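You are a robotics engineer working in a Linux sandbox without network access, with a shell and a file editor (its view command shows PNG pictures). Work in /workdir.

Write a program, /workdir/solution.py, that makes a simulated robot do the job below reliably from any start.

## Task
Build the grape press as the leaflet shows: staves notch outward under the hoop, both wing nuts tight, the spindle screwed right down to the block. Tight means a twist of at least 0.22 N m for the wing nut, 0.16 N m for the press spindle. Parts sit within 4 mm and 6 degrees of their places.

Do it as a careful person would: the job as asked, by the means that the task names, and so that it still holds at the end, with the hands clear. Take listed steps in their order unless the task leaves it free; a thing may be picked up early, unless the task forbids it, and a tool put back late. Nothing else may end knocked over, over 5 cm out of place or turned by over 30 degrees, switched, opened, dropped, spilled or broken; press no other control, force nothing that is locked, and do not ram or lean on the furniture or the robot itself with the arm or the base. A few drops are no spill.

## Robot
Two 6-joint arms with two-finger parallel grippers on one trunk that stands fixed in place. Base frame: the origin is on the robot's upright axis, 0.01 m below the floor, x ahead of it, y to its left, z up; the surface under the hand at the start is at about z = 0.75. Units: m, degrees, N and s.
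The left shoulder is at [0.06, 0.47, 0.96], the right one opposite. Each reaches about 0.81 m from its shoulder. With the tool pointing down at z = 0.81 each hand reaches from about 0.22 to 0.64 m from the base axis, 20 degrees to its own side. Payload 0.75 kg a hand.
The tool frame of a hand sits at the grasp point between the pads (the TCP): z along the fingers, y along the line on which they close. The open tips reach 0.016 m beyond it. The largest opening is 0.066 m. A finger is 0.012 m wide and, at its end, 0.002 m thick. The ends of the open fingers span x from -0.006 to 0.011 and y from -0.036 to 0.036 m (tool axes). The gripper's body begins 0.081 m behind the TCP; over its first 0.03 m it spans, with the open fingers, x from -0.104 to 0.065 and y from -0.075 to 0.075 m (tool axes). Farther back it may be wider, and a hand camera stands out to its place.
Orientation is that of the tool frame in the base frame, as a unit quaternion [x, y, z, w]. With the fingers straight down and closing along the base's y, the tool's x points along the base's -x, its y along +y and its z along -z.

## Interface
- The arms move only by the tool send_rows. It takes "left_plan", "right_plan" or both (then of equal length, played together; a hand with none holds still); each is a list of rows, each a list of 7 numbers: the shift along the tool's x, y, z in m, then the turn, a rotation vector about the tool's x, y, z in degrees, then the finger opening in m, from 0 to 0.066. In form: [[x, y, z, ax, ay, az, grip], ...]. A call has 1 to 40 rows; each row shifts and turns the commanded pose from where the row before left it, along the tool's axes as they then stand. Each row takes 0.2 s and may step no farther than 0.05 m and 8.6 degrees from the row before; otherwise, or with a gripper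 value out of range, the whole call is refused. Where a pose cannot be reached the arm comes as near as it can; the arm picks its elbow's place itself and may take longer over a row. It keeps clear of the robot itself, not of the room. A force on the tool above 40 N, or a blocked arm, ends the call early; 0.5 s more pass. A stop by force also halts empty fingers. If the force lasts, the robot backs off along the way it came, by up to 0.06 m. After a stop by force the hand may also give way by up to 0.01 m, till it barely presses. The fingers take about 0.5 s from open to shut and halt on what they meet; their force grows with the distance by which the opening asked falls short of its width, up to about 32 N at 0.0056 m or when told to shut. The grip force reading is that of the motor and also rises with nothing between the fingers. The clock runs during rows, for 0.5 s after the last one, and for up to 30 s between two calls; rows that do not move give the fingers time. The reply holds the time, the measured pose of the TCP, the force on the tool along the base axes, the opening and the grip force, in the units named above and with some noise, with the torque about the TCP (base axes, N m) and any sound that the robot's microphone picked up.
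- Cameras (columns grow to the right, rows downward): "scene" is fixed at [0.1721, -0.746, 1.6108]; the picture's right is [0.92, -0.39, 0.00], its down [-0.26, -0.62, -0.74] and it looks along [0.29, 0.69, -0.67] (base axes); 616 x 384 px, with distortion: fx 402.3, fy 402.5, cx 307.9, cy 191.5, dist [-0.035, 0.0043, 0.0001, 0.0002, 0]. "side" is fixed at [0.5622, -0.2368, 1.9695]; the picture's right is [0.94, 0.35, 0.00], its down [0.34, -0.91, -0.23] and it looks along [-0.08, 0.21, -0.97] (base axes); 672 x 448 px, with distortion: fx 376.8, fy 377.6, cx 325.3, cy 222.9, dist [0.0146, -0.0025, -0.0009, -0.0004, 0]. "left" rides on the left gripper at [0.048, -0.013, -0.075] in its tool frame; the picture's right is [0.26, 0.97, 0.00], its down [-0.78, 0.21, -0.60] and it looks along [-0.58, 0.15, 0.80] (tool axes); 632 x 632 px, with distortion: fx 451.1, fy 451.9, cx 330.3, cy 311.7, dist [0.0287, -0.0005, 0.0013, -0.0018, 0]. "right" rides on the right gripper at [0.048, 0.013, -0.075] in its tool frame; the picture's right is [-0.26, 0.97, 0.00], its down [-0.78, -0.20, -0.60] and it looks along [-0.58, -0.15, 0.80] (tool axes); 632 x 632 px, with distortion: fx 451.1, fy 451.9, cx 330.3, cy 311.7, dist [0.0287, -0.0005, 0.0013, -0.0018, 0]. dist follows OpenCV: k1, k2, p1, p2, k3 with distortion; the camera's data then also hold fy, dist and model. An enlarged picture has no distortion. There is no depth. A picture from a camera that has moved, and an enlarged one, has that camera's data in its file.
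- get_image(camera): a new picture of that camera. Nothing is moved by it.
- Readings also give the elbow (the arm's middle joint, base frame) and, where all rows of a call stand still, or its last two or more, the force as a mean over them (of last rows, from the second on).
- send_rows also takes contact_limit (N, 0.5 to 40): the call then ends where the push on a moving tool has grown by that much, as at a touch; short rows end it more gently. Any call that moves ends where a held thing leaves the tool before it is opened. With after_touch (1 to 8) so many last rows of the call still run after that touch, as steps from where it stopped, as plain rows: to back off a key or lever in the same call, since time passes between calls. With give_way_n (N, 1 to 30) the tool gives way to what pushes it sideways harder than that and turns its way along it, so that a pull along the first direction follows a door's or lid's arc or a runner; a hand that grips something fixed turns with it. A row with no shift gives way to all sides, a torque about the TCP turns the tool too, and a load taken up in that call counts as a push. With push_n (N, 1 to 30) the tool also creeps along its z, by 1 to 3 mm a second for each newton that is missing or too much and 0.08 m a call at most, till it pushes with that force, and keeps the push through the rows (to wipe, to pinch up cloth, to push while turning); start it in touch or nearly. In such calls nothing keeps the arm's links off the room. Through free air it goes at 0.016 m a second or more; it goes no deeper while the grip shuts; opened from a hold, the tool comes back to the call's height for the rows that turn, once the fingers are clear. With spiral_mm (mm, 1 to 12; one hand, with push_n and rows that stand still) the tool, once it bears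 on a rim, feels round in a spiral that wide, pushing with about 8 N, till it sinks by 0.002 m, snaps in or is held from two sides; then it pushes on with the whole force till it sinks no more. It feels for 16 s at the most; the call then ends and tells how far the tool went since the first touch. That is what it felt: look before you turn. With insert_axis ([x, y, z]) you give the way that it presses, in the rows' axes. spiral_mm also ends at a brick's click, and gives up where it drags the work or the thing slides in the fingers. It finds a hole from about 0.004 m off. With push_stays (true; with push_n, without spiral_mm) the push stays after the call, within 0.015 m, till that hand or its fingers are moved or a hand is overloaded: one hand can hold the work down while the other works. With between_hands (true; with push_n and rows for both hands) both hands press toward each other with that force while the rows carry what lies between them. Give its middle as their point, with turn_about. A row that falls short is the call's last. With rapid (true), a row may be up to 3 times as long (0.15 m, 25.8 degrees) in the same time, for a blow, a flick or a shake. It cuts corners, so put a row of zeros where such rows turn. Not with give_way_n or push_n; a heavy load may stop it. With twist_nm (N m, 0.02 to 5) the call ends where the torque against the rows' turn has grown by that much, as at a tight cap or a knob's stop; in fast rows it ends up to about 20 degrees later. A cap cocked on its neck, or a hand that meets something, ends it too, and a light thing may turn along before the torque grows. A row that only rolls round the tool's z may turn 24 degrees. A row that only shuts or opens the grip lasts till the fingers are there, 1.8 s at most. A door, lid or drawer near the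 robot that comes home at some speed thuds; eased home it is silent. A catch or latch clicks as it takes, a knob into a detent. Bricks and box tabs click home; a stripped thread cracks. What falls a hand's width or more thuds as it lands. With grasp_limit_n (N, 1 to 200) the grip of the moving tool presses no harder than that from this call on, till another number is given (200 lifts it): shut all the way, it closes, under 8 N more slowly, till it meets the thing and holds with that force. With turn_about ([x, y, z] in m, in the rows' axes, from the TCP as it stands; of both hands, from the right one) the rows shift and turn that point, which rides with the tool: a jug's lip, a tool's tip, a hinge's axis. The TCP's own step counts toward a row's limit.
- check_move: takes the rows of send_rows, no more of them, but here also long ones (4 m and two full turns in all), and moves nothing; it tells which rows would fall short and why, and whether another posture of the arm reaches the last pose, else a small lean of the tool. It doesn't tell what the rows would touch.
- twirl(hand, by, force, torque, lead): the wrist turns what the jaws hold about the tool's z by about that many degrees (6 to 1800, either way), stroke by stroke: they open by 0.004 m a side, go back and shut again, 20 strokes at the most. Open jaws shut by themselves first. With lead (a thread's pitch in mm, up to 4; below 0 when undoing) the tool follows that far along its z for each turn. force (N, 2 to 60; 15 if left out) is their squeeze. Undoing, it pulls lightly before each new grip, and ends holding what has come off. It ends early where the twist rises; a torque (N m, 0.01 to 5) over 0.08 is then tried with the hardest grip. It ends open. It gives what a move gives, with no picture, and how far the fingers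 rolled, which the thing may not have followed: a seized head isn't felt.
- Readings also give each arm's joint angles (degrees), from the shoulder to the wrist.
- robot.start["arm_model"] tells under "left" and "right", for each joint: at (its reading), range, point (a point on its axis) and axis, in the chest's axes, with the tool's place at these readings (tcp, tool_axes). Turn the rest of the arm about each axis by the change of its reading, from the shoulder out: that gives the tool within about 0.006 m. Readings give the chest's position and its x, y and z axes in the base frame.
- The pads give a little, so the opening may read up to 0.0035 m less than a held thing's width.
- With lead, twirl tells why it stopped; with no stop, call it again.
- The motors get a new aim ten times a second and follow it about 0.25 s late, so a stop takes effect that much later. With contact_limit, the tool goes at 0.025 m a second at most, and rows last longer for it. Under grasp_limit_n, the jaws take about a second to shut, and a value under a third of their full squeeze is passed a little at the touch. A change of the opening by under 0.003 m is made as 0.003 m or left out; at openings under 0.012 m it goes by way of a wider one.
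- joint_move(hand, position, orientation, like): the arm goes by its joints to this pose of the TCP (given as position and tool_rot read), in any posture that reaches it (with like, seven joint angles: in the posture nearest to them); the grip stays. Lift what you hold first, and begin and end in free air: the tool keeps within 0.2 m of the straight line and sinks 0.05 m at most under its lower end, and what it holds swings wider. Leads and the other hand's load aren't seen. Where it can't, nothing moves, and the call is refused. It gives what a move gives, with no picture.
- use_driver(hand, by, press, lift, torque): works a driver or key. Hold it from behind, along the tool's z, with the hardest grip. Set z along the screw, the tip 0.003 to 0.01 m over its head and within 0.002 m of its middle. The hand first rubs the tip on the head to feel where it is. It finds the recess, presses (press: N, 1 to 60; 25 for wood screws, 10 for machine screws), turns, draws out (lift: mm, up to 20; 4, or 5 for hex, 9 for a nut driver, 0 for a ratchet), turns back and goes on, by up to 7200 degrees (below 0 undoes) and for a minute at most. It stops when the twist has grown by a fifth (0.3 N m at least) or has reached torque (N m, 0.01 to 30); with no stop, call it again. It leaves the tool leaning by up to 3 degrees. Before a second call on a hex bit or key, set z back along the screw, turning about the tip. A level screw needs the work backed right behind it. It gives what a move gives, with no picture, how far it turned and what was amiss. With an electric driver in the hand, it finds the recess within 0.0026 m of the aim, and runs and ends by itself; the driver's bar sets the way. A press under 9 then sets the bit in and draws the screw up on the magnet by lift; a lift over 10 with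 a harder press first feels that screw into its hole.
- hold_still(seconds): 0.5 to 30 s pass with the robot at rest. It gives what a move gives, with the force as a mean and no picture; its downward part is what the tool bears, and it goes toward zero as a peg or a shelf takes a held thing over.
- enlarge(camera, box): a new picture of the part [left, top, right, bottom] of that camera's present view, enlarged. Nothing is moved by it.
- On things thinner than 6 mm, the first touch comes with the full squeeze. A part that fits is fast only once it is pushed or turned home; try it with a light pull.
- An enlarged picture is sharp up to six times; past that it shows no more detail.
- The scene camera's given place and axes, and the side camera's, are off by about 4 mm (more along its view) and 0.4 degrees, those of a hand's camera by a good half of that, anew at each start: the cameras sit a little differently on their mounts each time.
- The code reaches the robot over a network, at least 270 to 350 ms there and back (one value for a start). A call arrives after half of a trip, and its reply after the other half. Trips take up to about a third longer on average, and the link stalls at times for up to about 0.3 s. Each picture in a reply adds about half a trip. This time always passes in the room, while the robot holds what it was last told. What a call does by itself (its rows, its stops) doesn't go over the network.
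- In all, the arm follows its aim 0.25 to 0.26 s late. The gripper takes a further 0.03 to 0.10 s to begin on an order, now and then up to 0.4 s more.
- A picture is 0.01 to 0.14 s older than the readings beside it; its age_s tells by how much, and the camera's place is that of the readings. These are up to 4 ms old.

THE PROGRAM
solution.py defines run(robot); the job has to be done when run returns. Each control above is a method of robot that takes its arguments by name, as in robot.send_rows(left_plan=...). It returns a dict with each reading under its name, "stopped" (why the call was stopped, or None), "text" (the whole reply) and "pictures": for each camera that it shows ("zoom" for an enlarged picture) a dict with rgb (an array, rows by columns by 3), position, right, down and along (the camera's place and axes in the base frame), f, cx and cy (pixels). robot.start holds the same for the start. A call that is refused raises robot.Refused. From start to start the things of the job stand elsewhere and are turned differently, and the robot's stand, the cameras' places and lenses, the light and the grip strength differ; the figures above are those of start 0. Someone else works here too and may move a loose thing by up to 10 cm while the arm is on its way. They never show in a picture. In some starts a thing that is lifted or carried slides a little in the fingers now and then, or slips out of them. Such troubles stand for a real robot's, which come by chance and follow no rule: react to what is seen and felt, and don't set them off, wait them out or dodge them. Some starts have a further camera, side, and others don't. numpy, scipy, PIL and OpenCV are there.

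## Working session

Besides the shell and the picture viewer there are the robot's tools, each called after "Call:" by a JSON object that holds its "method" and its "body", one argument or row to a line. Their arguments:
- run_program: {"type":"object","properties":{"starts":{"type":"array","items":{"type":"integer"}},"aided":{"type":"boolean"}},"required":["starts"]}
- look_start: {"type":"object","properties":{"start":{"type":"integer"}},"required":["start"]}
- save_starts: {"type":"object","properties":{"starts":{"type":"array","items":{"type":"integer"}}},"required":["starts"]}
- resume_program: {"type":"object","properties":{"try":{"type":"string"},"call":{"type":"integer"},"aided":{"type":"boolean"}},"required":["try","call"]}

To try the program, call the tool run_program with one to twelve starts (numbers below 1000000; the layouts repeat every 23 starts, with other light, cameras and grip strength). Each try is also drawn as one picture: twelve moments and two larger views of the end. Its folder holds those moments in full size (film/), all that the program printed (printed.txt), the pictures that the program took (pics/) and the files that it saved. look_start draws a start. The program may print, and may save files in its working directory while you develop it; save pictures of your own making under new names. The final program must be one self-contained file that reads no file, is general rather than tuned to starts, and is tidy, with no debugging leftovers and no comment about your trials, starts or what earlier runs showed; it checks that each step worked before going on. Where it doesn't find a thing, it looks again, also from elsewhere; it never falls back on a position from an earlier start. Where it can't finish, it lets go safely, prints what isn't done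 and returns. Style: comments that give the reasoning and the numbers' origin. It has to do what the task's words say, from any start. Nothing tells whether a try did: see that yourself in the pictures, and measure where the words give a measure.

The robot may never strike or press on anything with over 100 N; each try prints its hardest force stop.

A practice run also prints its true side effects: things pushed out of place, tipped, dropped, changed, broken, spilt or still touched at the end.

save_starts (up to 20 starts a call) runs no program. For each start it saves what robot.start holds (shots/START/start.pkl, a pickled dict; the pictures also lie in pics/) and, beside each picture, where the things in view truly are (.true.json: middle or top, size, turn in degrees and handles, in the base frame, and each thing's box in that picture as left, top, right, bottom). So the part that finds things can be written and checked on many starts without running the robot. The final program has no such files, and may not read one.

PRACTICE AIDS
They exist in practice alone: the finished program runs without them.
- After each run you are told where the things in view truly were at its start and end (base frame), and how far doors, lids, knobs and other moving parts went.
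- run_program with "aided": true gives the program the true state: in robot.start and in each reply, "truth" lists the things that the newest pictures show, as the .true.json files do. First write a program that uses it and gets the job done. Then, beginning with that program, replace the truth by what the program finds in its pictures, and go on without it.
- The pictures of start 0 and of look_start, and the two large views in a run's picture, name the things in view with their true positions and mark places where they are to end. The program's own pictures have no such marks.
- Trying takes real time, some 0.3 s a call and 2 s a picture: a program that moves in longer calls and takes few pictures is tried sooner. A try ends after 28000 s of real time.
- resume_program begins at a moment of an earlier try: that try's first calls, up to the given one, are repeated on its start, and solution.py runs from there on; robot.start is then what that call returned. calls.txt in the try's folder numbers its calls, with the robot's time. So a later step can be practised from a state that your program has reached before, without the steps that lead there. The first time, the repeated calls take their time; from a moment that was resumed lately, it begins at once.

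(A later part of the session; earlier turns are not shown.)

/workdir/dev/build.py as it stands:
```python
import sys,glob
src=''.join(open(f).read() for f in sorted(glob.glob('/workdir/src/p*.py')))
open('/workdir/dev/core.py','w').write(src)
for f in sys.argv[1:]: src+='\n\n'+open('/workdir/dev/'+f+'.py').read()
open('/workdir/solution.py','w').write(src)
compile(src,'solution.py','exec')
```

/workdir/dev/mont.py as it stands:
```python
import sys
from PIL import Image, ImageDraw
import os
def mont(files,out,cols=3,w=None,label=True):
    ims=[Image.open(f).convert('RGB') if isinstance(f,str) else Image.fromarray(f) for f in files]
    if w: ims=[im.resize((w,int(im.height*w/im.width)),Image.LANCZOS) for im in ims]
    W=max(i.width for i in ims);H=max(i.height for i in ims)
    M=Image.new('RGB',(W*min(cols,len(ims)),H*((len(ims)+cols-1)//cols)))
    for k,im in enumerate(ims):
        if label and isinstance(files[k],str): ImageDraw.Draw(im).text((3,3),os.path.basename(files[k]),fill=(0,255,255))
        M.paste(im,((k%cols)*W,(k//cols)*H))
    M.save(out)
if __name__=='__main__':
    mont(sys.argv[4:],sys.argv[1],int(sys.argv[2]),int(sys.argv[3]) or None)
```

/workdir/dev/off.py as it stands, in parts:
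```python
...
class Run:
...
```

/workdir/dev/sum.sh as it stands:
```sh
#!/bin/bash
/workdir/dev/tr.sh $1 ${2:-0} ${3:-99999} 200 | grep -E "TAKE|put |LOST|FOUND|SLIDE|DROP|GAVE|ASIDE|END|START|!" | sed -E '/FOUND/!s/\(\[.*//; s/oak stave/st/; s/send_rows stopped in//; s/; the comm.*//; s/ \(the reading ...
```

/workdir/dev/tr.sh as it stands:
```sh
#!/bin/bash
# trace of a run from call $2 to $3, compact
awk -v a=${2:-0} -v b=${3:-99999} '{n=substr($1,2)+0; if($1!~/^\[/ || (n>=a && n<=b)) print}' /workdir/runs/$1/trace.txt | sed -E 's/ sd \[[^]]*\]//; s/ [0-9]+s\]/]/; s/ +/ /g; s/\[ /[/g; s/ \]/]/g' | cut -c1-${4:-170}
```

Call:
{"method": "run_program", "body": {
  "starts": [34,38,41,42,43,44,45],
  "aided": true
}}

```text
start 34: the program ran to its end; ended at 1466 s after 802 calls; force stops 6, the hardest at 40 N; side effects: none; picture: runs/050_start34/film.png
truly, at the start (base frame, m): oak stave middle [0.37, 0.316, 0.788], turned -103.0 degrees; oak stave middle [0.459, 0.293, 0.788], turned 122.0 degrees; oak stave middle [0.373, 0.132, 0.788], turned -55.0 degrees; oak stave middle [0.545, 0.125, 0.788], turned 19.0 degrees; oak stave middle [0.585, 0.376, 0.788], turned -177.0 degrees; oak stave middle [0.589, 0.311, 0.788], turned -177.0 degrees; oak stave middle [0.593, 0.247, 0.788], turned -177.0 degrees; oak stave middle [0.612, 0.118, 0.788], turned -118.0 degrees; iron hoop middle [0.721, 0.313, 0.748], turned -8.0 degrees; pressing plate middle [0.411, -0.178, 0.761], turned -59.0 degrees; pressing block middle [0.635, -0.223, 0.783], turned -50.0 degrees; press beam middle [0.74, -0.252, 0.752], turned -83.0 degrees; wing nut middle [0.433, -0.38, 0.752], turned 152.0 degrees; wing nut middle [0.462, -0.45, 0.752], turned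 -63.0 degrees; press spindle middle [0.676, -0.371, 0.757], turned -56.0 degrees; copper coil middle [0.449, 1.012, 0.802], turned -87.0 degrees
truly, at the end (base frame, m): oak stave middle [0.523, 0.003, 0.824], turned 138.0 degrees; oak stave middle [0.561, 0.022, 0.824], turned 94.0 degrees; oak stave middle [0.567, -0.088, 0.824], turned -87.0 degrees; oak stave middle [0.605, -0.07, 0.824], turned -42.0 degrees; oak stave middle [0.527, -0.074, 0.824], turned -133.0 degrees; oak stave middle [0.589, 0.311, 0.788], turned -177.0 degrees; oak stave middle [0.51, -0.037, 0.824], turned -177.0 degrees; oak stave middle [0.601, 0.008, 0.824], turned 47.0 degrees; iron hoop middle [0.565, -0.034, 0.865], turned -87.0 degrees; pressing plate middle [0.565, -0.033, 0.815], turned -14.0 degrees; pressing block middle [0.566, -0.033, 0.849], turned -72.0 degrees; press beam middle [0.698, -0.197, 0.752], turned -82.0 degrees; wing nut middle [0.433, -0.38, 0.752], turned 152.0 degrees; wing nut middle [0.462, -0.45, 0.752], turned -63.0 degrees; press spindle middle [0.676, -0.371, 0.757], turned -56.0 degrees; leaflet middle [0.879, -0.02, 0.873], turned -86.0 degrees
no side camera
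lost pressing plate 115
gave up 650 no hand can get at the oak stave
lost iron hoop 684
lost pressing block 738
Stopped: the right arm keeps being stopped (stopped in row 7 (right hand): the force on the tool passed its limit at 40 N (the readings are from after the stop); the commanded pose is now the measured one). Not done: the beam, the wing nuts, the spindle.
The hands are not clear: the press beam keeps getting lost.

start 38: the program ran to its end; ended at 3640 s after 1584 calls; force stops 1, the hardest at 40 N; side effects: none; picture: runs/050_start38/film.png
truly, at the start (base frame, m): oak stave middle [0.367, 0.232, 0.786], turned 96.0 degrees; oak stave middle [0.522, 0.309, 0.786], turned 178.0 degrees; oak stave middle [0.37, 0.18, 0.786], turned -179.0 degrees; oak stave middle [0.303, 0.064, 0.786], turned -111.0 degrees; oak stave middle [0.596, 0.407, 0.786], turned 88.0 degrees; oak stave middle [0.612, 0.306, 0.786], turned 178.0 degrees; oak stave middle [0.61, 0.241, 0.786], turned 178.0 degrees; oak stave middle [0.548, 0.112, 0.786], turned 58.0 degrees; iron hoop middle [0.721, 0.295, 0.746], turned 17.0 degrees; pressing plate middle [0.512, -0.232, 0.759], turned 17.0 degrees; pressing block middle [0.619, -0.293, 0.781], turned 162.0 degrees; press beam middle [0.764, -0.451, 0.75], turned 81.0 degrees; wing nut middle [0.349, -0.427, 0.75], turned -152.0 degrees; wing nut middle [0.596, -0.455, 0.75], turned -118.0 degrees; press spindle middle [0.544, -0.362, 0.756], turned -87.0 degrees; copper coil middle [0.532, 1.016, 0.8], turned -92.0 degrees
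truly, at the end (base frame, m): oak stave middle [0.559, 0.02, 0.822], turned 88.0 degrees; oak stave middle [0.556, -0.09, 0.822], turned -92.0 degrees; oak stave middle [0.52, 0.005, 0.822], turned 134.0 degrees; oak stave middle [0.518, -0.073, 0.822], turned -137.0 degrees; oak stave middle [0.598, 0.003, 0.822], turned 44.0 degrees; oak stave middle [0.503, -0.033, 0.822], turned 179.0 degrees; oak stave middle [0.613, -0.036, 0.822], turned -2.0 degrees; oak stave middle [0.596, -0.075, 0.822], turned -47.0 degrees; iron hoop middle [0.558, -0.034, 0.863], turned -92.0 degrees; pressing plate middle [0.558, -0.032, 0.813], turned -100.0 degrees; pressing block middle [0.559, -0.032, 0.847], turned 124.0 degrees; press beam middle [0.558, -0.034, 0.915], turned 88.0 degrees; wing nut middle [0.56, 0.07, 0.931], turned -27.0 degrees; wing nut middle [0.555, -0.14, 0.931], turned -118.0 degrees; press spindle middle [0.558, -0.034, 0.931], turned -111.0 degrees
lost pressing plate 106
lost pressing plate 151
lost oak stave 493
lost pressing block 817
lost press beam 879
lost press beam 909
The press is built.

start 41: the program ran to its end; ended at 3038 s after 1356 calls; force stops 1, the hardest at 40 N; side effects: none; picture: runs/050_start41/film.png
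truly, at the start (base frame, m): oak stave middle [0.38, 0.432, 0.793], turned 82.0 degrees; oak stave middle [0.419, 0.32, 0.793], turned 104.0 degrees; oak stave middle [0.467, 0.23, 0.793], turned -174.0 degrees; oak stave middle [0.507, 0.124, 0.793], turned -54.0 degrees; oak stave middle [0.496, 0.469, 0.793], turned -46.0 degrees; oak stave middle [0.55, 0.304, 0.793], turned -174.0 degrees; oak stave middle [0.556, 0.239, 0.793], turned -174.0 degrees; oak stave middle [0.562, 0.174, 0.793], turned -174.0 degrees; iron hoop middle [0.703, 0.204, 0.752], turned -31.0 degrees; pressing plate middle [0.343, -0.348, 0.766], turned -67.0 degrees; pressing block middle [0.529, -0.259, 0.788], turned -95.0 degrees; press beam middle [0.566, -0.524, 0.756], turned -71.0 degrees; wing nut middle [0.429, -0.294, 0.757], turned 111.0 degrees; wing nut middle [0.481, -0.46, 0.757], turned 112.0 degrees; press spindle middle [0.673, -0.307, 0.763], turned 123.0 degrees
truly, at the end (base frame, m): oak stave middle [0.573, 0.001, 0.829], turned 51.0 degrees; oak stave middle [0.533, 0.013, 0.829], turned 96.0 degrees; oak stave middle [0.503, -0.083, 0.829], turned -130.0 degrees; oak stave middle [0.544, -0.096, 0.829], turned -84.0 degrees; oak stave middle [0.593, -0.036, 0.829], turned 6.0 degrees; oak stave middle [0.496, -0.007, 0.829], turned 140.0 degrees; oak stave middle [0.484, -0.047, 0.829], turned -174.0 degrees; oak stave middle [0.581, -0.077, 0.829], turned -39.0 degrees; iron hoop middle [0.54, -0.042, 0.869], turned 96.0 degrees; pressing plate middle [0.538, -0.041, 0.82], turned 177.0 degrees; pressing block middle [0.538, -0.04, 0.854], turned -45.0 degrees; press beam middle [0.539, -0.041, 0.921], turned -85.0 degrees; wing nut middle [0.548,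 -0.146, 0.938], turned -113.0 degrees; wing nut middle [0.528, 0.063, 0.938], turned -18.0 degrees; press spindle middle [0.539, -0.041, 0.938], turned -174.0 degrees
lost iron hoop 620
lost iron hoop 644
lost wing nut 798
The press is built.

start 42: the program ran to its end; ended at 1492 s after 749 calls; force stops 2, the hardest at 40 N; side effects: none; picture: runs/050_start42/film.png
truly, at the start (base frame, m): oak stave middle [0.316, 0.378, 0.78], turned -34.0 degrees; oak stave middle [0.318, 0.243, 0.78], turned 168.0 degrees; oak stave middle [0.454, 0.177, 0.78], turned -21.0 degrees; oak stave middle [0.341, 0.09, 0.78], turned 103.0 degrees; oak stave middle [0.514, 0.481, 0.78], turned 134.0 degrees; oak stave middle [0.574, 0.293, 0.78], turned -176.0 degrees; oak stave middle [0.578, 0.228, 0.78], turned -176.0 degrees; oak stave middle [0.583, 0.163, 0.78], turned -176.0 degrees; iron hoop middle [0.67, 0.248, 0.74], turned 3.0 degrees; pressing plate middle [0.408, -0.267, 0.753], turned 99.0 degrees; pressing block middle [0.646, -0.267, 0.775], turned 129.0 degrees; press beam middle [0.76, -0.452, 0.744], turned -138.0 degrees; wing nut middle [0.318, -0.352, 0.744], turned -165.0 degrees; wing nut middle [0.395, -0.394, 0.744], turned -47.0 degrees; press spindle middle [0.593, -0.435, 0.75], turned -72.0 degrees; copper coil middle [0.423, 0.991, 0.794], turned -86.0 degrees
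truly, at the end (base frame, m): oak stave middle [0.588, -0.012, 0.817], turned 49.0 degrees; oak stave middle [0.498, -0.056, 0.816], turned -176.0 degrees; oak stave middle [0.594, -0.088, 0.816], turned -40.0 degrees; oak stave middle [0.607, -0.048, 0.816], turned 4.0 degrees; oak stave middle [0.511, -0.016, 0.816], turned 138.0 degrees; oak stave middle [0.516, -0.096, 0.817], turned -131.0 degrees; oak stave middle [0.557, -0.107, 0.816], turned -86.0 degrees; oak stave middle [0.549, 0.002, 0.816], turned 94.0 degrees; iron hoop middle [0.551, -0.055, 0.857], turned -87.0 degrees; pressing plate middle [0.552, -0.05, 0.807], turned -167.0 degrees; pressing block middle [0.552, -0.05, 0.841], turned 110.0 degrees; press beam middle [0.677, 0.062, 0.809], turned -136.0 degrees; wing nut middle [0.318, -0.352, 0.744], turned -165.0 degrees; wing nut middle [0.395, -0.394, 0.744], turned -47.0 degrees; press spindle middle [0.593, -0.435, 0.75], turned -52.0 degrees
no side camera
lost oak stave 359
lost oak stave 524
lost press beam 731
Stopped: no hand can get at the press beam. Not done: the beam, the wing nuts, the spindle.

start 43: the program ran to its end; ended at 3444 s after 1465 calls; force stops 0; side effects: none; picture: runs/050_start43/film.png
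truly, at the start (base frame, m): oak stave middle [0.402, 0.415, 0.779], turned -105.0 degrees; oak stave middle [0.381, 0.257, 0.779], turned 103.0 degrees; oak stave middle [0.497, 0.187, 0.779], turned -173.0 degrees; oak stave middle [0.466, 0.163, 0.779], turned 25.0 degrees; oak stave middle [0.654, 0.375, 0.779], turned 114.0 degrees; oak stave middle [0.579, 0.262, 0.779], turned -173.0 degrees; oak stave middle [0.587, 0.198, 0.779], turned -173.0 degrees; oak stave middle [0.684, 0.075, 0.779], turned 108.0 degrees; iron hoop middle [0.702, 0.235, 0.739], turned 7.0 degrees; pressing plate middle [0.472, -0.27, 0.752], turned 155.0 degrees; pressing block middle [0.725, -0.251, 0.774], turned -24.0 degrees; press beam middle [0.755, -0.424, 0.743], turned 94.0 degrees; wing nut middle [0.373, -0.288, 0.743], turned 66.0 degrees; wing nut middle [0.605, -0.473, 0.743], turned 99.0 degrees; press spindle middle [0.669, -0.42, 0.773], turned 97.0 degrees
truly, at the end (base frame, m): oak stave middle [0.531, -0.049, 0.815], turned 141.0 degrees; oak stave middle [0.52, -0.089, 0.815], turned -173.0 degrees; oak stave middle [0.54, -0.127, 0.815], turned -128.0 degrees; oak stave middle [0.629, -0.077, 0.815], turned 7.0 degrees; oak stave middle [0.609, -0.04, 0.815], turned 51.0 degrees; oak stave middle [0.568, -0.03, 0.815], turned 97.0 degrees; oak stave middle [0.581, -0.138, 0.815], turned -83.0 degrees; oak stave middle [0.617, -0.118, 0.815], turned -38.0 degrees; iron hoop middle [0.575, -0.084, 0.856], turned -83.0 degrees; pressing plate middle [0.576, -0.084, 0.806], turned -92.0 degrees; pressing block middle [0.576, -0.084, 0.84], turned -73.0 degrees; press beam middle [0.575, -0.082, 0.908], turned 97.0 degrees; wing nut middle [0.586, -0.188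, 0.924], turned 80.0 degrees; wing nut middle [0.562, 0.021, 0.924], turned 162.0 degrees; press spindle middle [0.575, -0.082, 0.924], turned 17.0 degrees
no side camera
lost pressing plate 98
lost oak stave 151
lost oak stave 217
lost oak stave 492
lost oak stave 555
lost press spindle 1259
The press is built.

start 44: the program ran to its end; ended at 2931 s after 1336 calls; force stops 0; side effects: none; picture: runs/050_start44/film.png
truly, at the start (base frame, m): oak stave middle [0.417, 0.401, 0.781], turned 177.0 degrees; oak stave middle [0.456, 0.279, 0.781], turned -179.0 degrees; oak stave middle [0.458, 0.214, 0.781], turned -179.0 degrees; oak stave middle [0.331, 0.039, 0.781], turned -1.0 degrees; oak stave middle [0.604, 0.419, 0.781], turned 87.0 degrees; oak stave middle [0.546, 0.281, 0.781], turned -179.0 degrees; oak stave middle [0.548, 0.216, 0.781], turned -179.0 degrees; oak stave middle [0.549, 0.151, 0.781], turned -179.0 degrees; iron hoop middle [0.716, 0.255, 0.74], turned 3.0 degrees; pressing plate middle [0.647, -0.166, 0.754], turned 78.0 degrees; pressing block middle [0.627, -0.337, 0.776], turned -3.0 degrees; press beam middle [0.647, -0.508, 0.744], turned 75.0 degrees; wing nut middle [0.28, -0.363, 0.745], turned -10.0 degrees; wing nut middle [0.343, -0.432, 0.745], turned 89.0 degrees; press spindle middle [0.528, -0.385, 0.751], turned 60.0 degrees; copper coil middle [0.432, 0.986, 0.794], turned -89.0 degrees
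truly, at the end (base frame, m): oak stave middle [0.453, -0.063, 0.817], turned -178.0 degrees; oak stave middle [0.507, -0.008, 0.817], turned 91.0 degrees; oak stave middle [0.471, -0.102, 0.817], turned -134.0 degrees; oak stave middle [0.548, -0.1, 0.817], turned -44.0 degrees; oak stave middle [0.563, -0.061, 0.817], turned 1.0 degrees; oak stave middle [0.51, -0.117, 0.817], turned -89.0 degrees; oak stave middle [0.546, -0.023, 0.817], turned 47.0 degrees; oak stave middle [0.468, -0.025, 0.817], turned 136.0 degrees; iron hoop middle [0.509, -0.062, 0.858], turned -89.0 degrees; pressing plate middle [0.508, -0.061, 0.808], turned 7.0 degrees; pressing block middle [0.508, -0.06, 0.842], turned 42.0 degrees; press beam middle [0.509, -0.061, 0.909], turned 91.0 degrees; wing nut middle [0.506, 0.043, 0.926], turned -127.0 degrees; wing nut middle [0.51, -0.167, 0.926], turned 54.0 degrees; press spindle middle [0.509, -0.061, 0.926], turned -27.0 degrees
lost wing nut 774
lost press spindle 1139
The press is built.

start 45: the program ran to its end; ended at 2590 s after 1074 calls; force stops 0; side effects: none; picture: runs/050_start45/film.png
truly, at the start (base frame, m): oak stave middle [0.477, 0.451, 0.789], turned 153.0 degrees; oak stave middle [0.365, 0.335, 0.789], turned 99.0 degrees; oak stave middle [0.369, 0.22, 0.789], turned -88.0 degrees; oak stave middle [0.438, 0.211, 0.789], turned -5.0 degrees; oak stave middle [0.753, 0.404, 0.789], turned -91.0 degrees; oak stave middle [0.583, 0.342, 0.789], turned 175.0 degrees; oak stave middle [0.578, 0.277, 0.789], turned 175.0 degrees; oak stave middle [0.378, 0.141, 0.789], turned -76.0 degrees; iron hoop middle [0.689, 0.29, 0.748], turned -5.0 degrees; pressing plate middle [0.308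, -0.079, 0.762], turned -36.0 degrees; pressing block middle [0.55, -0.153, 0.784], turned 78.0 degrees; press beam middle [0.631, -0.379, 0.752], turned 108.0 degrees; wing nut middle [0.339, -0.248, 0.753], turned 89.0 degrees; wing nut middle [0.428, -0.494, 0.753], turned 136.0 degrees; press spindle middle [0.451, -0.333, 0.759], turned -173.0 degrees
truly, at the end (base frame, m): oak stave middle [0.468, -0.031, 0.825], turned -140.0 degrees; oak stave middle [0.476, 0.045, 0.825], turned 130.0 degrees; oak stave middle [0.545, -0.037, 0.825], turned -50.0 degrees; oak stave middle [0.514, 0.06, 0.825], turned 86.0 degrees; oak stave middle [0.564, 0.0, 0.825], turned -6.0 degrees; oak stave middle [0.505, -0.05, 0.825], turned -95.0 degrees; oak stave middle [0.456, 0.01, 0.825], turned 175.0 degrees; oak stave middle [0.551, 0.04, 0.825], turned 40.0 degrees; iron hoop middle [0.511, 0.005, 0.866], turned 85.0 degrees; pressing plate middle [0.511, 0.004, 0.816], turned 59.0 degrees; pressing block middle [0.512, 0.004, 0.85], turned 5.0 degrees; press beam middle [0.511, 0.006, 0.917], turned 85.0 degrees; wing nut middle [0.501, -0.1, 0.934], turned 61.0 degrees; wing nut middle [0.518, 0.109, 0.934], turned 155.0 degrees; press spindle middle [0.511, 0.006, 0.934], turned -158.0 degrees
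no side camera
The press is built.
```

```bash
cd /workdir; dev/sum.sh 050_start34; sed -n '/^\[78[0-9] /,$p' runs/050_start34/trace.txt | cut -c1-220 | tail -32
```

```text
[90] pressing plate right 24 swivel 0 [-0. 0. 28.] tilt 37 cost 0.5 final True at [-161.5 -135.8 0.3 0.2 -1.6]  >10
[115] LOST pressing plate [-2. 0.5 52.5 0.2 44.5] []
[126] FOUND pressing plate [-1.7 1.2 54.7 0.6 50.8] ([0.56, -0.03, 0.81], -11.0, 0, [0.79, 0.83])
[129] pressing plate right 24 swivel 0 [-0. 0. 28.] tilt 38 cost 0.6 final True at [-0.8 1.1 54.1 0.2 49.]  >15
[164] st left 34.2 swivel 0 [-4.3 0. 89.] tilt 53 cost 14.1 final True at [-11.4 158.7 0.7 0.7 15.1] 
[320] put False 147
[320] ASIDE st
[332] st left 8.0 swivel 0 [-3. -6. 88.5] tilt 38 cost 24.5 final False at [57.3 149.1 -0. 0.3 -121.7] 
[354] st left 34.2 swivel 0 [-4.3 0. 89.] tilt 52 cost 14.0 final True at [-283.5 42.9 0.7 0.1 -149.4]  >21
[396] st right 8.0 swivel 0 [-3. -6. 88.5] tilt 45 cost 4.0 final True at [-181.4 175.1 -0.7 0.2 -57.7]  >16
[433] st left 13.6 swivel 0 [-0.4 -9. 73.] tilt 45 cost 11.9 final True at [46.8 407.1 -0.4 0.2 179.6]  >19
[468] st left 13.6 swivel 0 [-0.4 9. 73.] tilt 30 cost 12.1 final False at [-143.9 248.3 -0.9 0.3 -3.] 
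[491] st right 34.2 swivel 0 [-4.3 0. 89.] tilt 45 cost 3.8 final True at [-276. 46.2 0. 0.4 100.1]  >19
[530] st left 13.6 swivel 0 [-0.4 9. 73.] tilt 53 cost 16.2 final True at [-84. 332.1 -0.5 0.3 118.3]  >15
[562] st left 34.2 swivel 0 [-4.3 0. 89.] tilt 38 cost 18.5 final True at [-172.4 360.1 0.7 0.5 -105.9]  >18
[597] st left 8.0 swivel 0 [-3. 6. 88.5] tilt 45 cost 27.2 final True at [45.8 276.7 -1. 0.2 179.8]  >15
[628] iron hoop left 4.1 swivel 0 [58.4 15.6 7.] tilt 31 cost 0.7 final True at [178.4 336.7 1. 0.5 79.] 
[637] ASIDE iron hoop
[650] GAVE UP no hand can get at the st
[655] iron hoop right 7.8 swivel 0 [-73. 0. 7.] tilt 30 cost 0.4 final True at [-211.5 191.9 0.6 0.1 101.]  >15
[684] LOST iron hoop [3.3 -0.3 117.5 0.2 -1.1] []
[695] FOUND iron hoop [3.4 -0.5 117.5 0.4 -1.3] ([0.56, -0.03, 0.86], -88.0, 0, [0.85, 0.87])
[698] iron hoop right 7.8 swivel 0 [-73. 0. 7.] tilt 30 cost 0.4 final True at [2.7 -0.3 117.6 0. -1.2]  >12
[729] pressing block right 45.6 swivel 0 [0. 0. 68.] tilt 37 cost 0.5 final True at [61.1 -193.4 -0.4 0.2 -25.4] 
[738] !  row 5 (right hand): the held thing left the tool
[738] LOST pressing block [63. -192.4 49.4 0.6 -23.9] ['fetch', 'take', 'travel', 'follow', 'send']
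[749] FOUND pressing block [65.1 -195.1 -0. 0.2 -7.3] ([0.63, -0.22, 0.78], -54.0, 0, [0.74, 0.82])
[752] pressing block right 45.6 swivel 0 [-0. 0. 68.] tilt 37 cost 0.5 final True at [64.9 -194. -0.3 0.3 -9.1]  >17
[787] press beam right 32 swivel 0 [-0. -0. 20.5] tilt 45 cost 25.8 final True at [165.3 -228.1 0.4 0.2 3.4] 
[793] SLIDE 5 4.06 3.97 F F F F F
[800] ASIDE press beam F
[802] !  row 5 (right hand): the held thing left the tool
[802] END real 1511 cpu 259
[781 1424s]    grip 60.3 gap 60.5
[784 1426s] LEFT [  0.9  -0.6  65.9   0.5 -30.2]
[784 1426s] CKPT pressing block real 1473 cpu 255
[787 1432s] inspected press beam [ 165.3 -228.1    0.4    0.2    3.4]
[787 1432s] TAKE press beam right 32 swivel 0 [-0.  -0.  20.5] tilt 45 cost 25.8 final True at [ 165.3 -228.1    0.4    0.2    3.4] ([0.74, -0.252, 0.752], -83.0, 0, [0.741, 0.763])
[789 1442s]    settle 0.6 1 [-0.4  0.2 -0.5  0.3  0.  -0.2] q [ 16.2  59.1  55.6  12.1  20.2 167.9]
[790 1442s]     check_place sup 0.86 n 370 [-1.4 -0.5 -0.4 -0.2  0.1 -0.1] sd [0.  0.1 0.2 0.1 0.2 0. ]
[791 1444s]    settle 0.8 1 [-0.3 -0.5  0.5 -0.  -0.  -0.1] q [ 16.3  61.9  55.3  12.   17.9 167.5]
[792 1444s]     check_place sup 0.88 n 420 [-0.1  0.  -0.4 -0.   0.1 -0. ] sd [0.  0.  0.1 0.1 0.1 0. ]
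[792 1444s]    settle 1.0 0 [-0.2 -0.5  0.8 -0.  -0.1 -0. ] q [ 16.3  61.9  55.3  12.   17.9 167.5]
[793 1446s]    grip 0 gap 31.5
[793 1446s] SLIDE 5 4.067357493551237 3.9757264887077293
[795 1452s]   ! send_rows stopped in row 6 (right hand): the force on the tool passed its limit at 40 N (the readings are from after the stop); the commanded pose is now the measured one
[796 1452s]     check_hold sup 0.81 n 372 [ 0.1  0.2  0.3 -0.   0.9  0.1] sd [0.1 0.  0.1 0.1 0.2 0.1]
[796 1452s]     check_hold sup 0.80 n 375 [ 0.1  0.2  0.3 -0.   0.9  0.1] sd [0.1 0.  0.1 0.1 0.2 0.1]
[796 1452s] PUT press beam [  0.    0.  165.3   0.    0. ] gap 31.5
[797 1454s]   ! send_rows stopped in row 5 (right hand): the force on the tool passed its limit at 40 N (the readings are from after the stop); the commanded pose is now the measured one
[798 1456s]   ! send_rows stopped in row 5 (right hand): the force on the tool passed its limit at 40 N (the readings are from after the stop); the commanded pose is now the measured one
[799 1458s]   ! send_rows stopped in row 5 (right hand): the force on the tool passed its limit at 40 N (the readings are from after the stop); the commanded pose is now the measured one
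[800 1461s]   ! send_rows stopped in row 7 (right hand): the force on the tool passed its limit at 40 N (the readings are from after the stop); the commanded pose is now the measured one
[800 1461s] ASIDE press beam
[801 1463s]   ! send_rows stopped in row 7 (right hand): the force on the tool passed its limit at 40 N (the readings are from after the stop); the commanded pose is now the measured one
[802 1466s]   ! send_rows stopped in row 5 (right hand): the held thing left the tool; the commanded pose is now the measured one
[802 1466s] END real 1511 cpu 259
```

```bash
cd /workdir; grep -v -E "check_place|likeliest" runs/050_start42/trace.txt | tail -22 | cut -c1-220; cat dev/dm.py; dev/py dm.py 050_start42 728 730 732 735 739 749
```

```text
[712 1359s]    settle 0.5 2 [-0.2 -0.4  0.1  0.2 -0.1  0.1] q [ 27.3  39.7  64.   54.8  52.7 -77.6]
[713 1362s]    lower [-0.8  0.3  0.6 -0.3 -0.1 -0.3]
[714 1363s]    settle 1.2 1 [ 0.6 -0.8  0.6  0.3 -0.1 -0.4] q [ 27.3  39.3  64.   54.7  52.5 -77. ]
[716 1363s]     check_hold sup 0.42 n 426 [-0.   0.4 -0.2 -0.2  0.8  0.8] sd [0.1 0.1 0.2 0.1 0.1 0.1]
[716 1363s]     check_hold sup 0.45 n 432 [-0.1  0.4 -0.1  4.3  0.8  4.1] sd [0.1 0.1 0.2 0.1 0.1 0.1]
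[716 1363s]     check_hold sup 0.45 n 433 [ 0.   0.5 -0.3  6.7  0.9  5.7] sd [0.1 0.1 0.1 0.1 0.1 0.1]
[724 1374s]    settle 0.4 8 [-0.1  0.1 -0.4  0.2  0.2  0.3] q [ 27.1  39.9  64.   56.   52.7 -79.3]
[725 1376s]    lower [-0.5 -0.2 -4.5 -0.   0.2 -0.1]
[726 1381s]    lower [-4.4 -2.8 15.5 -1.1  2.  -0.2]
[727 1384s]    lower [-4.  -3.5 14.7 -1.1  2.3  0.3]
[728 1388s]    lower [-4.3 -3.9 14.7 -1.3  2.2  0.2]
[730 1388s]     check_hold sup 0.21 n 426 [-1.1  0.6  0.7  1.   0.4 -0.3] sd [0.1 0.1 0.2 0.1 0.1 0.2]
[730 1388s]     check_hold sup 0.34 n 432 [ 0.8 -0.5  0.9  3.4  7.6  1. ] sd [0.1 0.1 0.2 0.1 0.1 0.1]
[730 1388s]     check_hold sup 0.66 n 362 [ 0.9  0.1  0.6 12.2  8.6  3.5] sd [0.1 0.1 0.1 0.1 0.1 0.2]
[730 1388s]    misfit [ 5.1 13.6  9.  11.6]
[731 1392s]   ! send_rows stopped in row 8 (right hand): the held thing left the tool; the commanded pose is now the measured one
[731 1392s] LOST press beam [  3.    1.2 202.    0.7 179.7] ['put', 'bring', 'settle', 'travel', 'follow', 'send']
[742 1423s] searched True MB 480
[742 1423s] STOCK 11 cpu 401
[742 1423s]   FOUND press beam [126.8 101.3  66.7  32.2 130. ] ([0.677, 0.062, 0.809], -136.0, 32, [0.733, 0.885])
[747 1463s] inspected press beam [130.3  99.5  63.8  31.9 130.4]
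[749 1492s] END real 1625 cpu 424
"dm.py RUN call... : the last overlay pictures of these calls"
import sys,glob
from mont import mont
fs=[]
for c in sys.argv[2:]:
    g=sorted(glob.glob(f'/workdir/runs/{sys.argv[1]}/d{int(c):04d}_*.jpg'));k=g[-1].split('/')[-1].split('_')[1];fs+=[f for f in g if f.split('/')[-1].split('_')[1]==k]
print([f.split('/')[-1] for f in fs]);mont(fs,'/tmp/m.png',min(3,len(fs)),520)Traceback (most recent call last):
  File "/workdir/dev/dm.py", line 6, in <module>
    g=sorted(glob.glob(f'/workdir/runs/{sys.argv[1]}/d{int(c):04d}_*.jpg'));k=g[-1].split('/')[-1].split('_')[1];fs+=[f for f in g if f.split('/')[-1].split('_')[1]==k]
                                                                              ~^^^^
IndexError: list index out of range
```

```bash
cd /workdir; cat dev/td.sh; grep PUT runs/050_start34/trace.txt; dev/tr.sh 050_start34 172 222 200 | cut -c1-150
```

```text
#!/bin/bash
/workdir/dev/tr.sh $1 $2 $3 ${4:-130} | awk '/check_hold/{if(h && k!=$1)print h; h=$0;k=$1;next} {if(h)print h;h="";print} END{if(h)print h}'
[100 222s] PUT pressing plate [ 0.   0.  53.6  0.  45. ] gap 22.7
[139 299s] PUT pressing plate [ 0.   0.  53.6  0.  45. ] gap 22.7
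[173 363s] PUT oak stave [ 38.7 -38.7  36.    0.  -45. ] gap 33.9
[364 652s] PUT oak stave [ 38.7 -38.7  36.    0.  -45. ] gap 33.9
[407 721s] PUT oak stave [  0.  -54.8  36.    0.  -90. ] gap 7.0
[441 784s] PUT oak stave [ -38.7  -38.7   36.     0.  -135. ] gap 12.6
[501 898s] PUT oak stave [38.7 38.7 36.   0.  45. ] gap 33.9
[539 964s] PUT oak stave [ 0.  54.8 36.   0.  90. ] gap 12.3
[571 1020s] PUT oak stave [-38.7  38.7  36.    0.  135. ] gap 33.9
[605 1084s] PUT oak stave [-54.8   0.   36.    0.  180. ] gap 7.3
[664 1204s] PUT iron hoop [  0.   0. 117.   0.   0.] gap 7.7
[709 1295s] PUT iron hoop [  0.   0. 117.   0.   0.] gap 7.7
[762 1391s] PUT pressing block [ -0.5   0.   65.4   0.  -30. ] gap 44.8
[796 1452s] PUT press beam [  0.    0.  165.3   0.    0. ] gap 31.5
[173] check_hold sup 0.78 n 133 [0.8 -0.8 -0.9 -0.7 -2.2 0.4]
[173] check_hold sup 0.81 n 131 [0.9 -1. -1.1 -2.4 -3.3 -0.7]
[173] PUT oak stave [38.7 -38.7 36. 0. -45.] gap 33.9
[175] settle 1.5 1 [0.4 0.3 1.4 -0.2 -0.1 0.1] q [47.3 60.6 32.2 -8.3 32. 3.5]
[177] check_hold sup 0.58 n 173 [0.4 -0. 1.7 0.2 1.8 -0.2]
[177] check_hold sup 0.68 n 177 [1.6 0.1 3.6 2.9 6.4 0.3]
[180] settle 1.1 3 [-0.1 0.8 -0.7 0.4 -0.1 0.] q [48.7 56.9 42.7 -20.9 21.3 15.7]
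[180] settle 2.5 0 [-0.1 0.8 2.3 0.4 -0.1 0.] q [48.7 56.9 42.7 -20.9 21.3 15.7]
[182] check_hold sup 0.68 n 176 [-0.2 0.2 0.7 0.6 1.5 -0.2]
[182] check_hold sup 0.71 n 214 [0.2 -0.1 -0.7 0.4 -2.3 1.]
[184] settle 1.1 2 [-0.9 -0.5 -0.3 -0.1 0.2 0.1] q [48.9 56.3 45.8 -25.7 17.7 20.9]
[189] settle 0.5 5 [-0.3 0.2 0.3 0.1 0. 0.] q [49. 57.1 46.3 -27.5 16.5 22.5]
[190] lower [1.5 0.5 0.9 0. -0.4 0.1]
[191] settle 1.5 1 [1.2 -0.4 0.9 -0.2 -0.4 -0.] q [48.9 56.8 46.5 -27.9 16.1 22.8]
[193] check_hold sup 0.73 n 158 [-0.2 0. 0.2 0.1 0.4 0.]
[193] check_hold sup 0.71 n 201 [0.4 -0.4 -1.6 -0.1 -3.8 1.1]
[198] settle 0.5 5 [-0.3 -0.1 -0.3 0.2 0.2 0.] q [49. 57.1 46.5 -28.2 16.1 23.3]
[199] lower [1.5 -0.2 0.9 -0.3 -0.4 0.1]
[200] settle 1.4 1 [-0.9 -0. 1.1 -0.1 0.2 -0.1] q [48.9 56.4 47.2 -27.9 15.8 23.1]
[202] check_hold sup 0.74 n 193 [-0.1 -0. -0.2 -0. 0.1 -0.1]
[202] check_hold sup 0.74 n 157 [0.1 -0. -0.5 0.5 -0. 0.2]
[207] settle 0.9 5 [0.4 -0.5 0.6 -0.3 0.1 -0.1] q [48.8 56.9 47.2 -28.3 15.1 23.4]
[208] lower [1.8 -0.5 1.2 0.1 -0.4 -0.1]
[209] settle 1.9 1 [1.3 1.1 0.8 0. -0.1 0.4] q [49. 56.7 47. -29.9 15.9 24.9]
[211] check_hold sup 0.71 n 158 [-0.1 0. 0.1 0. -0.4 0.]
[211] check_hold sup 0.69 n 202 [0.4 -0.3 -1.6 -0.1 -4.4 1.]
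[212] settle 0.9 1 [0.3 0.2 -0.9 -0.1 -0.1 -0.] q [48.8 57. 47.1 -28.3 15.6 23.3]
[213] lower [2. 0.2 1. -0.2 -0.2 0.]
[214] settle 2.0 1 [-0.4 -1.9 0.2 -0.2 0.1 0.1] q [49.1 57.1 45.9 -27.5 16.8 22.7]
[216] check_hold sup 0.71 n 155 [-0. 0. -0. -0.1 0.1 -0.1]
[216] check_hold sup 0.73 n 202 [0.7 -0.4 -2.3 -0.2 -4.9 1.2]
```

```bash
cd /workdir; python3 dev/build.py; cat > dev/t1.py <<'E'
from off import *
r=Run('050_start34',784)
for n,k,q,i in r.L:
    if i>=792 and n=='send_rows': print(i,len(k['right_plan']),q['right_joint angles'],q['right_position'],q['right_contact_force'],q['right_torque'])
print(r.arms['right'].faults)
print([ (j['range']) for j in r.L[0][2]['arm_model']['right']['joints']] if 'joints' in r.L[0][2]['arm_model']['right'] else r.L[0][2]['arm_model']['right'])
E
dev/py t1.py
```

```text
793 2 [16.3, 62.0, 0.0, 55.3, 12.0, 17.8, 167.5] [0.7295, -0.2609, 0.7709] [-19.2, -6.0, 7.4] [-0.05, 0.47, 0.09]
794 11 [21.4, 59.5, 0.0, 60.5, 13.9, 15.0, 165.6] [0.6984, -0.2068, 0.7712] [30.0, 9.3, -14.8] [-0.28, 0.45, 0.13]
795 14 [21.4, 58.9, 0.0, 61.1, 13.9, 16.0, 165.4] [0.6951, -0.2074, 0.7713] [7.5, 3.0, -0.4] [-0.16, 0.48, 0.13]
797 40 [21.4, 58.8, 0.0, 61.2, 13.3, 16.4, 166.0] [0.6937, -0.208, 0.7714] [-1.3, -0.4, 0.7] [0.01, 0.19, 0.0]
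798 40 [21.4, 58.5, 0.0, 61.3, 13.4, 17.1, 165.8] [0.6923, -0.208, 0.7721] [-0.1, 0.4, 0.7] [-0.07, 0.3, 0.02]
799 40 [21.4, 58.4, 0.0, 61.6, 13.8, 17.1, 165.3] [0.6912, -0.208, 0.7717] [10.6, 3.9, -1.1] [-0.24, 0.51, 0.12]
800 40 [21.4, 57.9, 0.0, 61.9, 13.3, 18.4, 165.6] [0.688, -0.2085, 0.7721] [3.2, 2.3, -0.6] [-0.13, 0.33, 0.08]
801 40 [21.4, 57.7, 0.0, 61.8, 13.0, 19.7, 165.8] [0.6856, -0.2089, 0.7727] [3.2, 1.0, 0.4] [-0.19, 0.5, 0.06]
802 40 [21.4, 54.4, 0.0, 62.2, 12.7, 20.7, 166.2] [0.6902, -0.2067, 0.8058] [3.6, 1.1, 0.4] [-0.19, 0.43, 0.13]
[11.6   5.37  0.13 -0.   -0.07  0.58  0.26  0.16 -0.05 -1.33  0.22 -1.06 -0.29  0.85 -6.56  0.09 -0.13 -0.11]
{'at': [60.18, 16.48, 0.0, 59.64, 0.05, 104.75, 60.09], 'range': [[-175.0, 175.0], [-104.0, 70.0], [0.0, 0.0], [2.0, 178.0], [-175.0, 175.0], [-105.0, 126.0], [-175.0, 175.0]], 'point': [[0.06, -0.47, -0.048], [0.06, -0.47, 0.0], [0.06, -0.47, 0.0], [0.1307, -0.3466, 0.2708], [0.2273, -0.1782, 0.3188], [0.2755, -0.0939, 0.3427], [0.2747, -0.0953, 0.238]], 'axis': [[0.0, 0.0, 1.0], [-0.8676, 0.4973, 0.0], [0.0, 0.0, 0.0], [-0.8676, 0.4973, 0.0], [0.4828, 0.8423, 0.2399], [-0.8677, 0.4971, 0.0009], [-0.0083, -0.0127, -0.9999]], 'slides': [False, False, False, False, False, False, False], 'tcp': [0.274, -0.0965, 0.143], 'tool_axes': [[-1.0, -0.0009, 0.0075], [-0.001, 0.9999, -0.0127], [-0.0075, -0.0127, -0.9999]]}
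```

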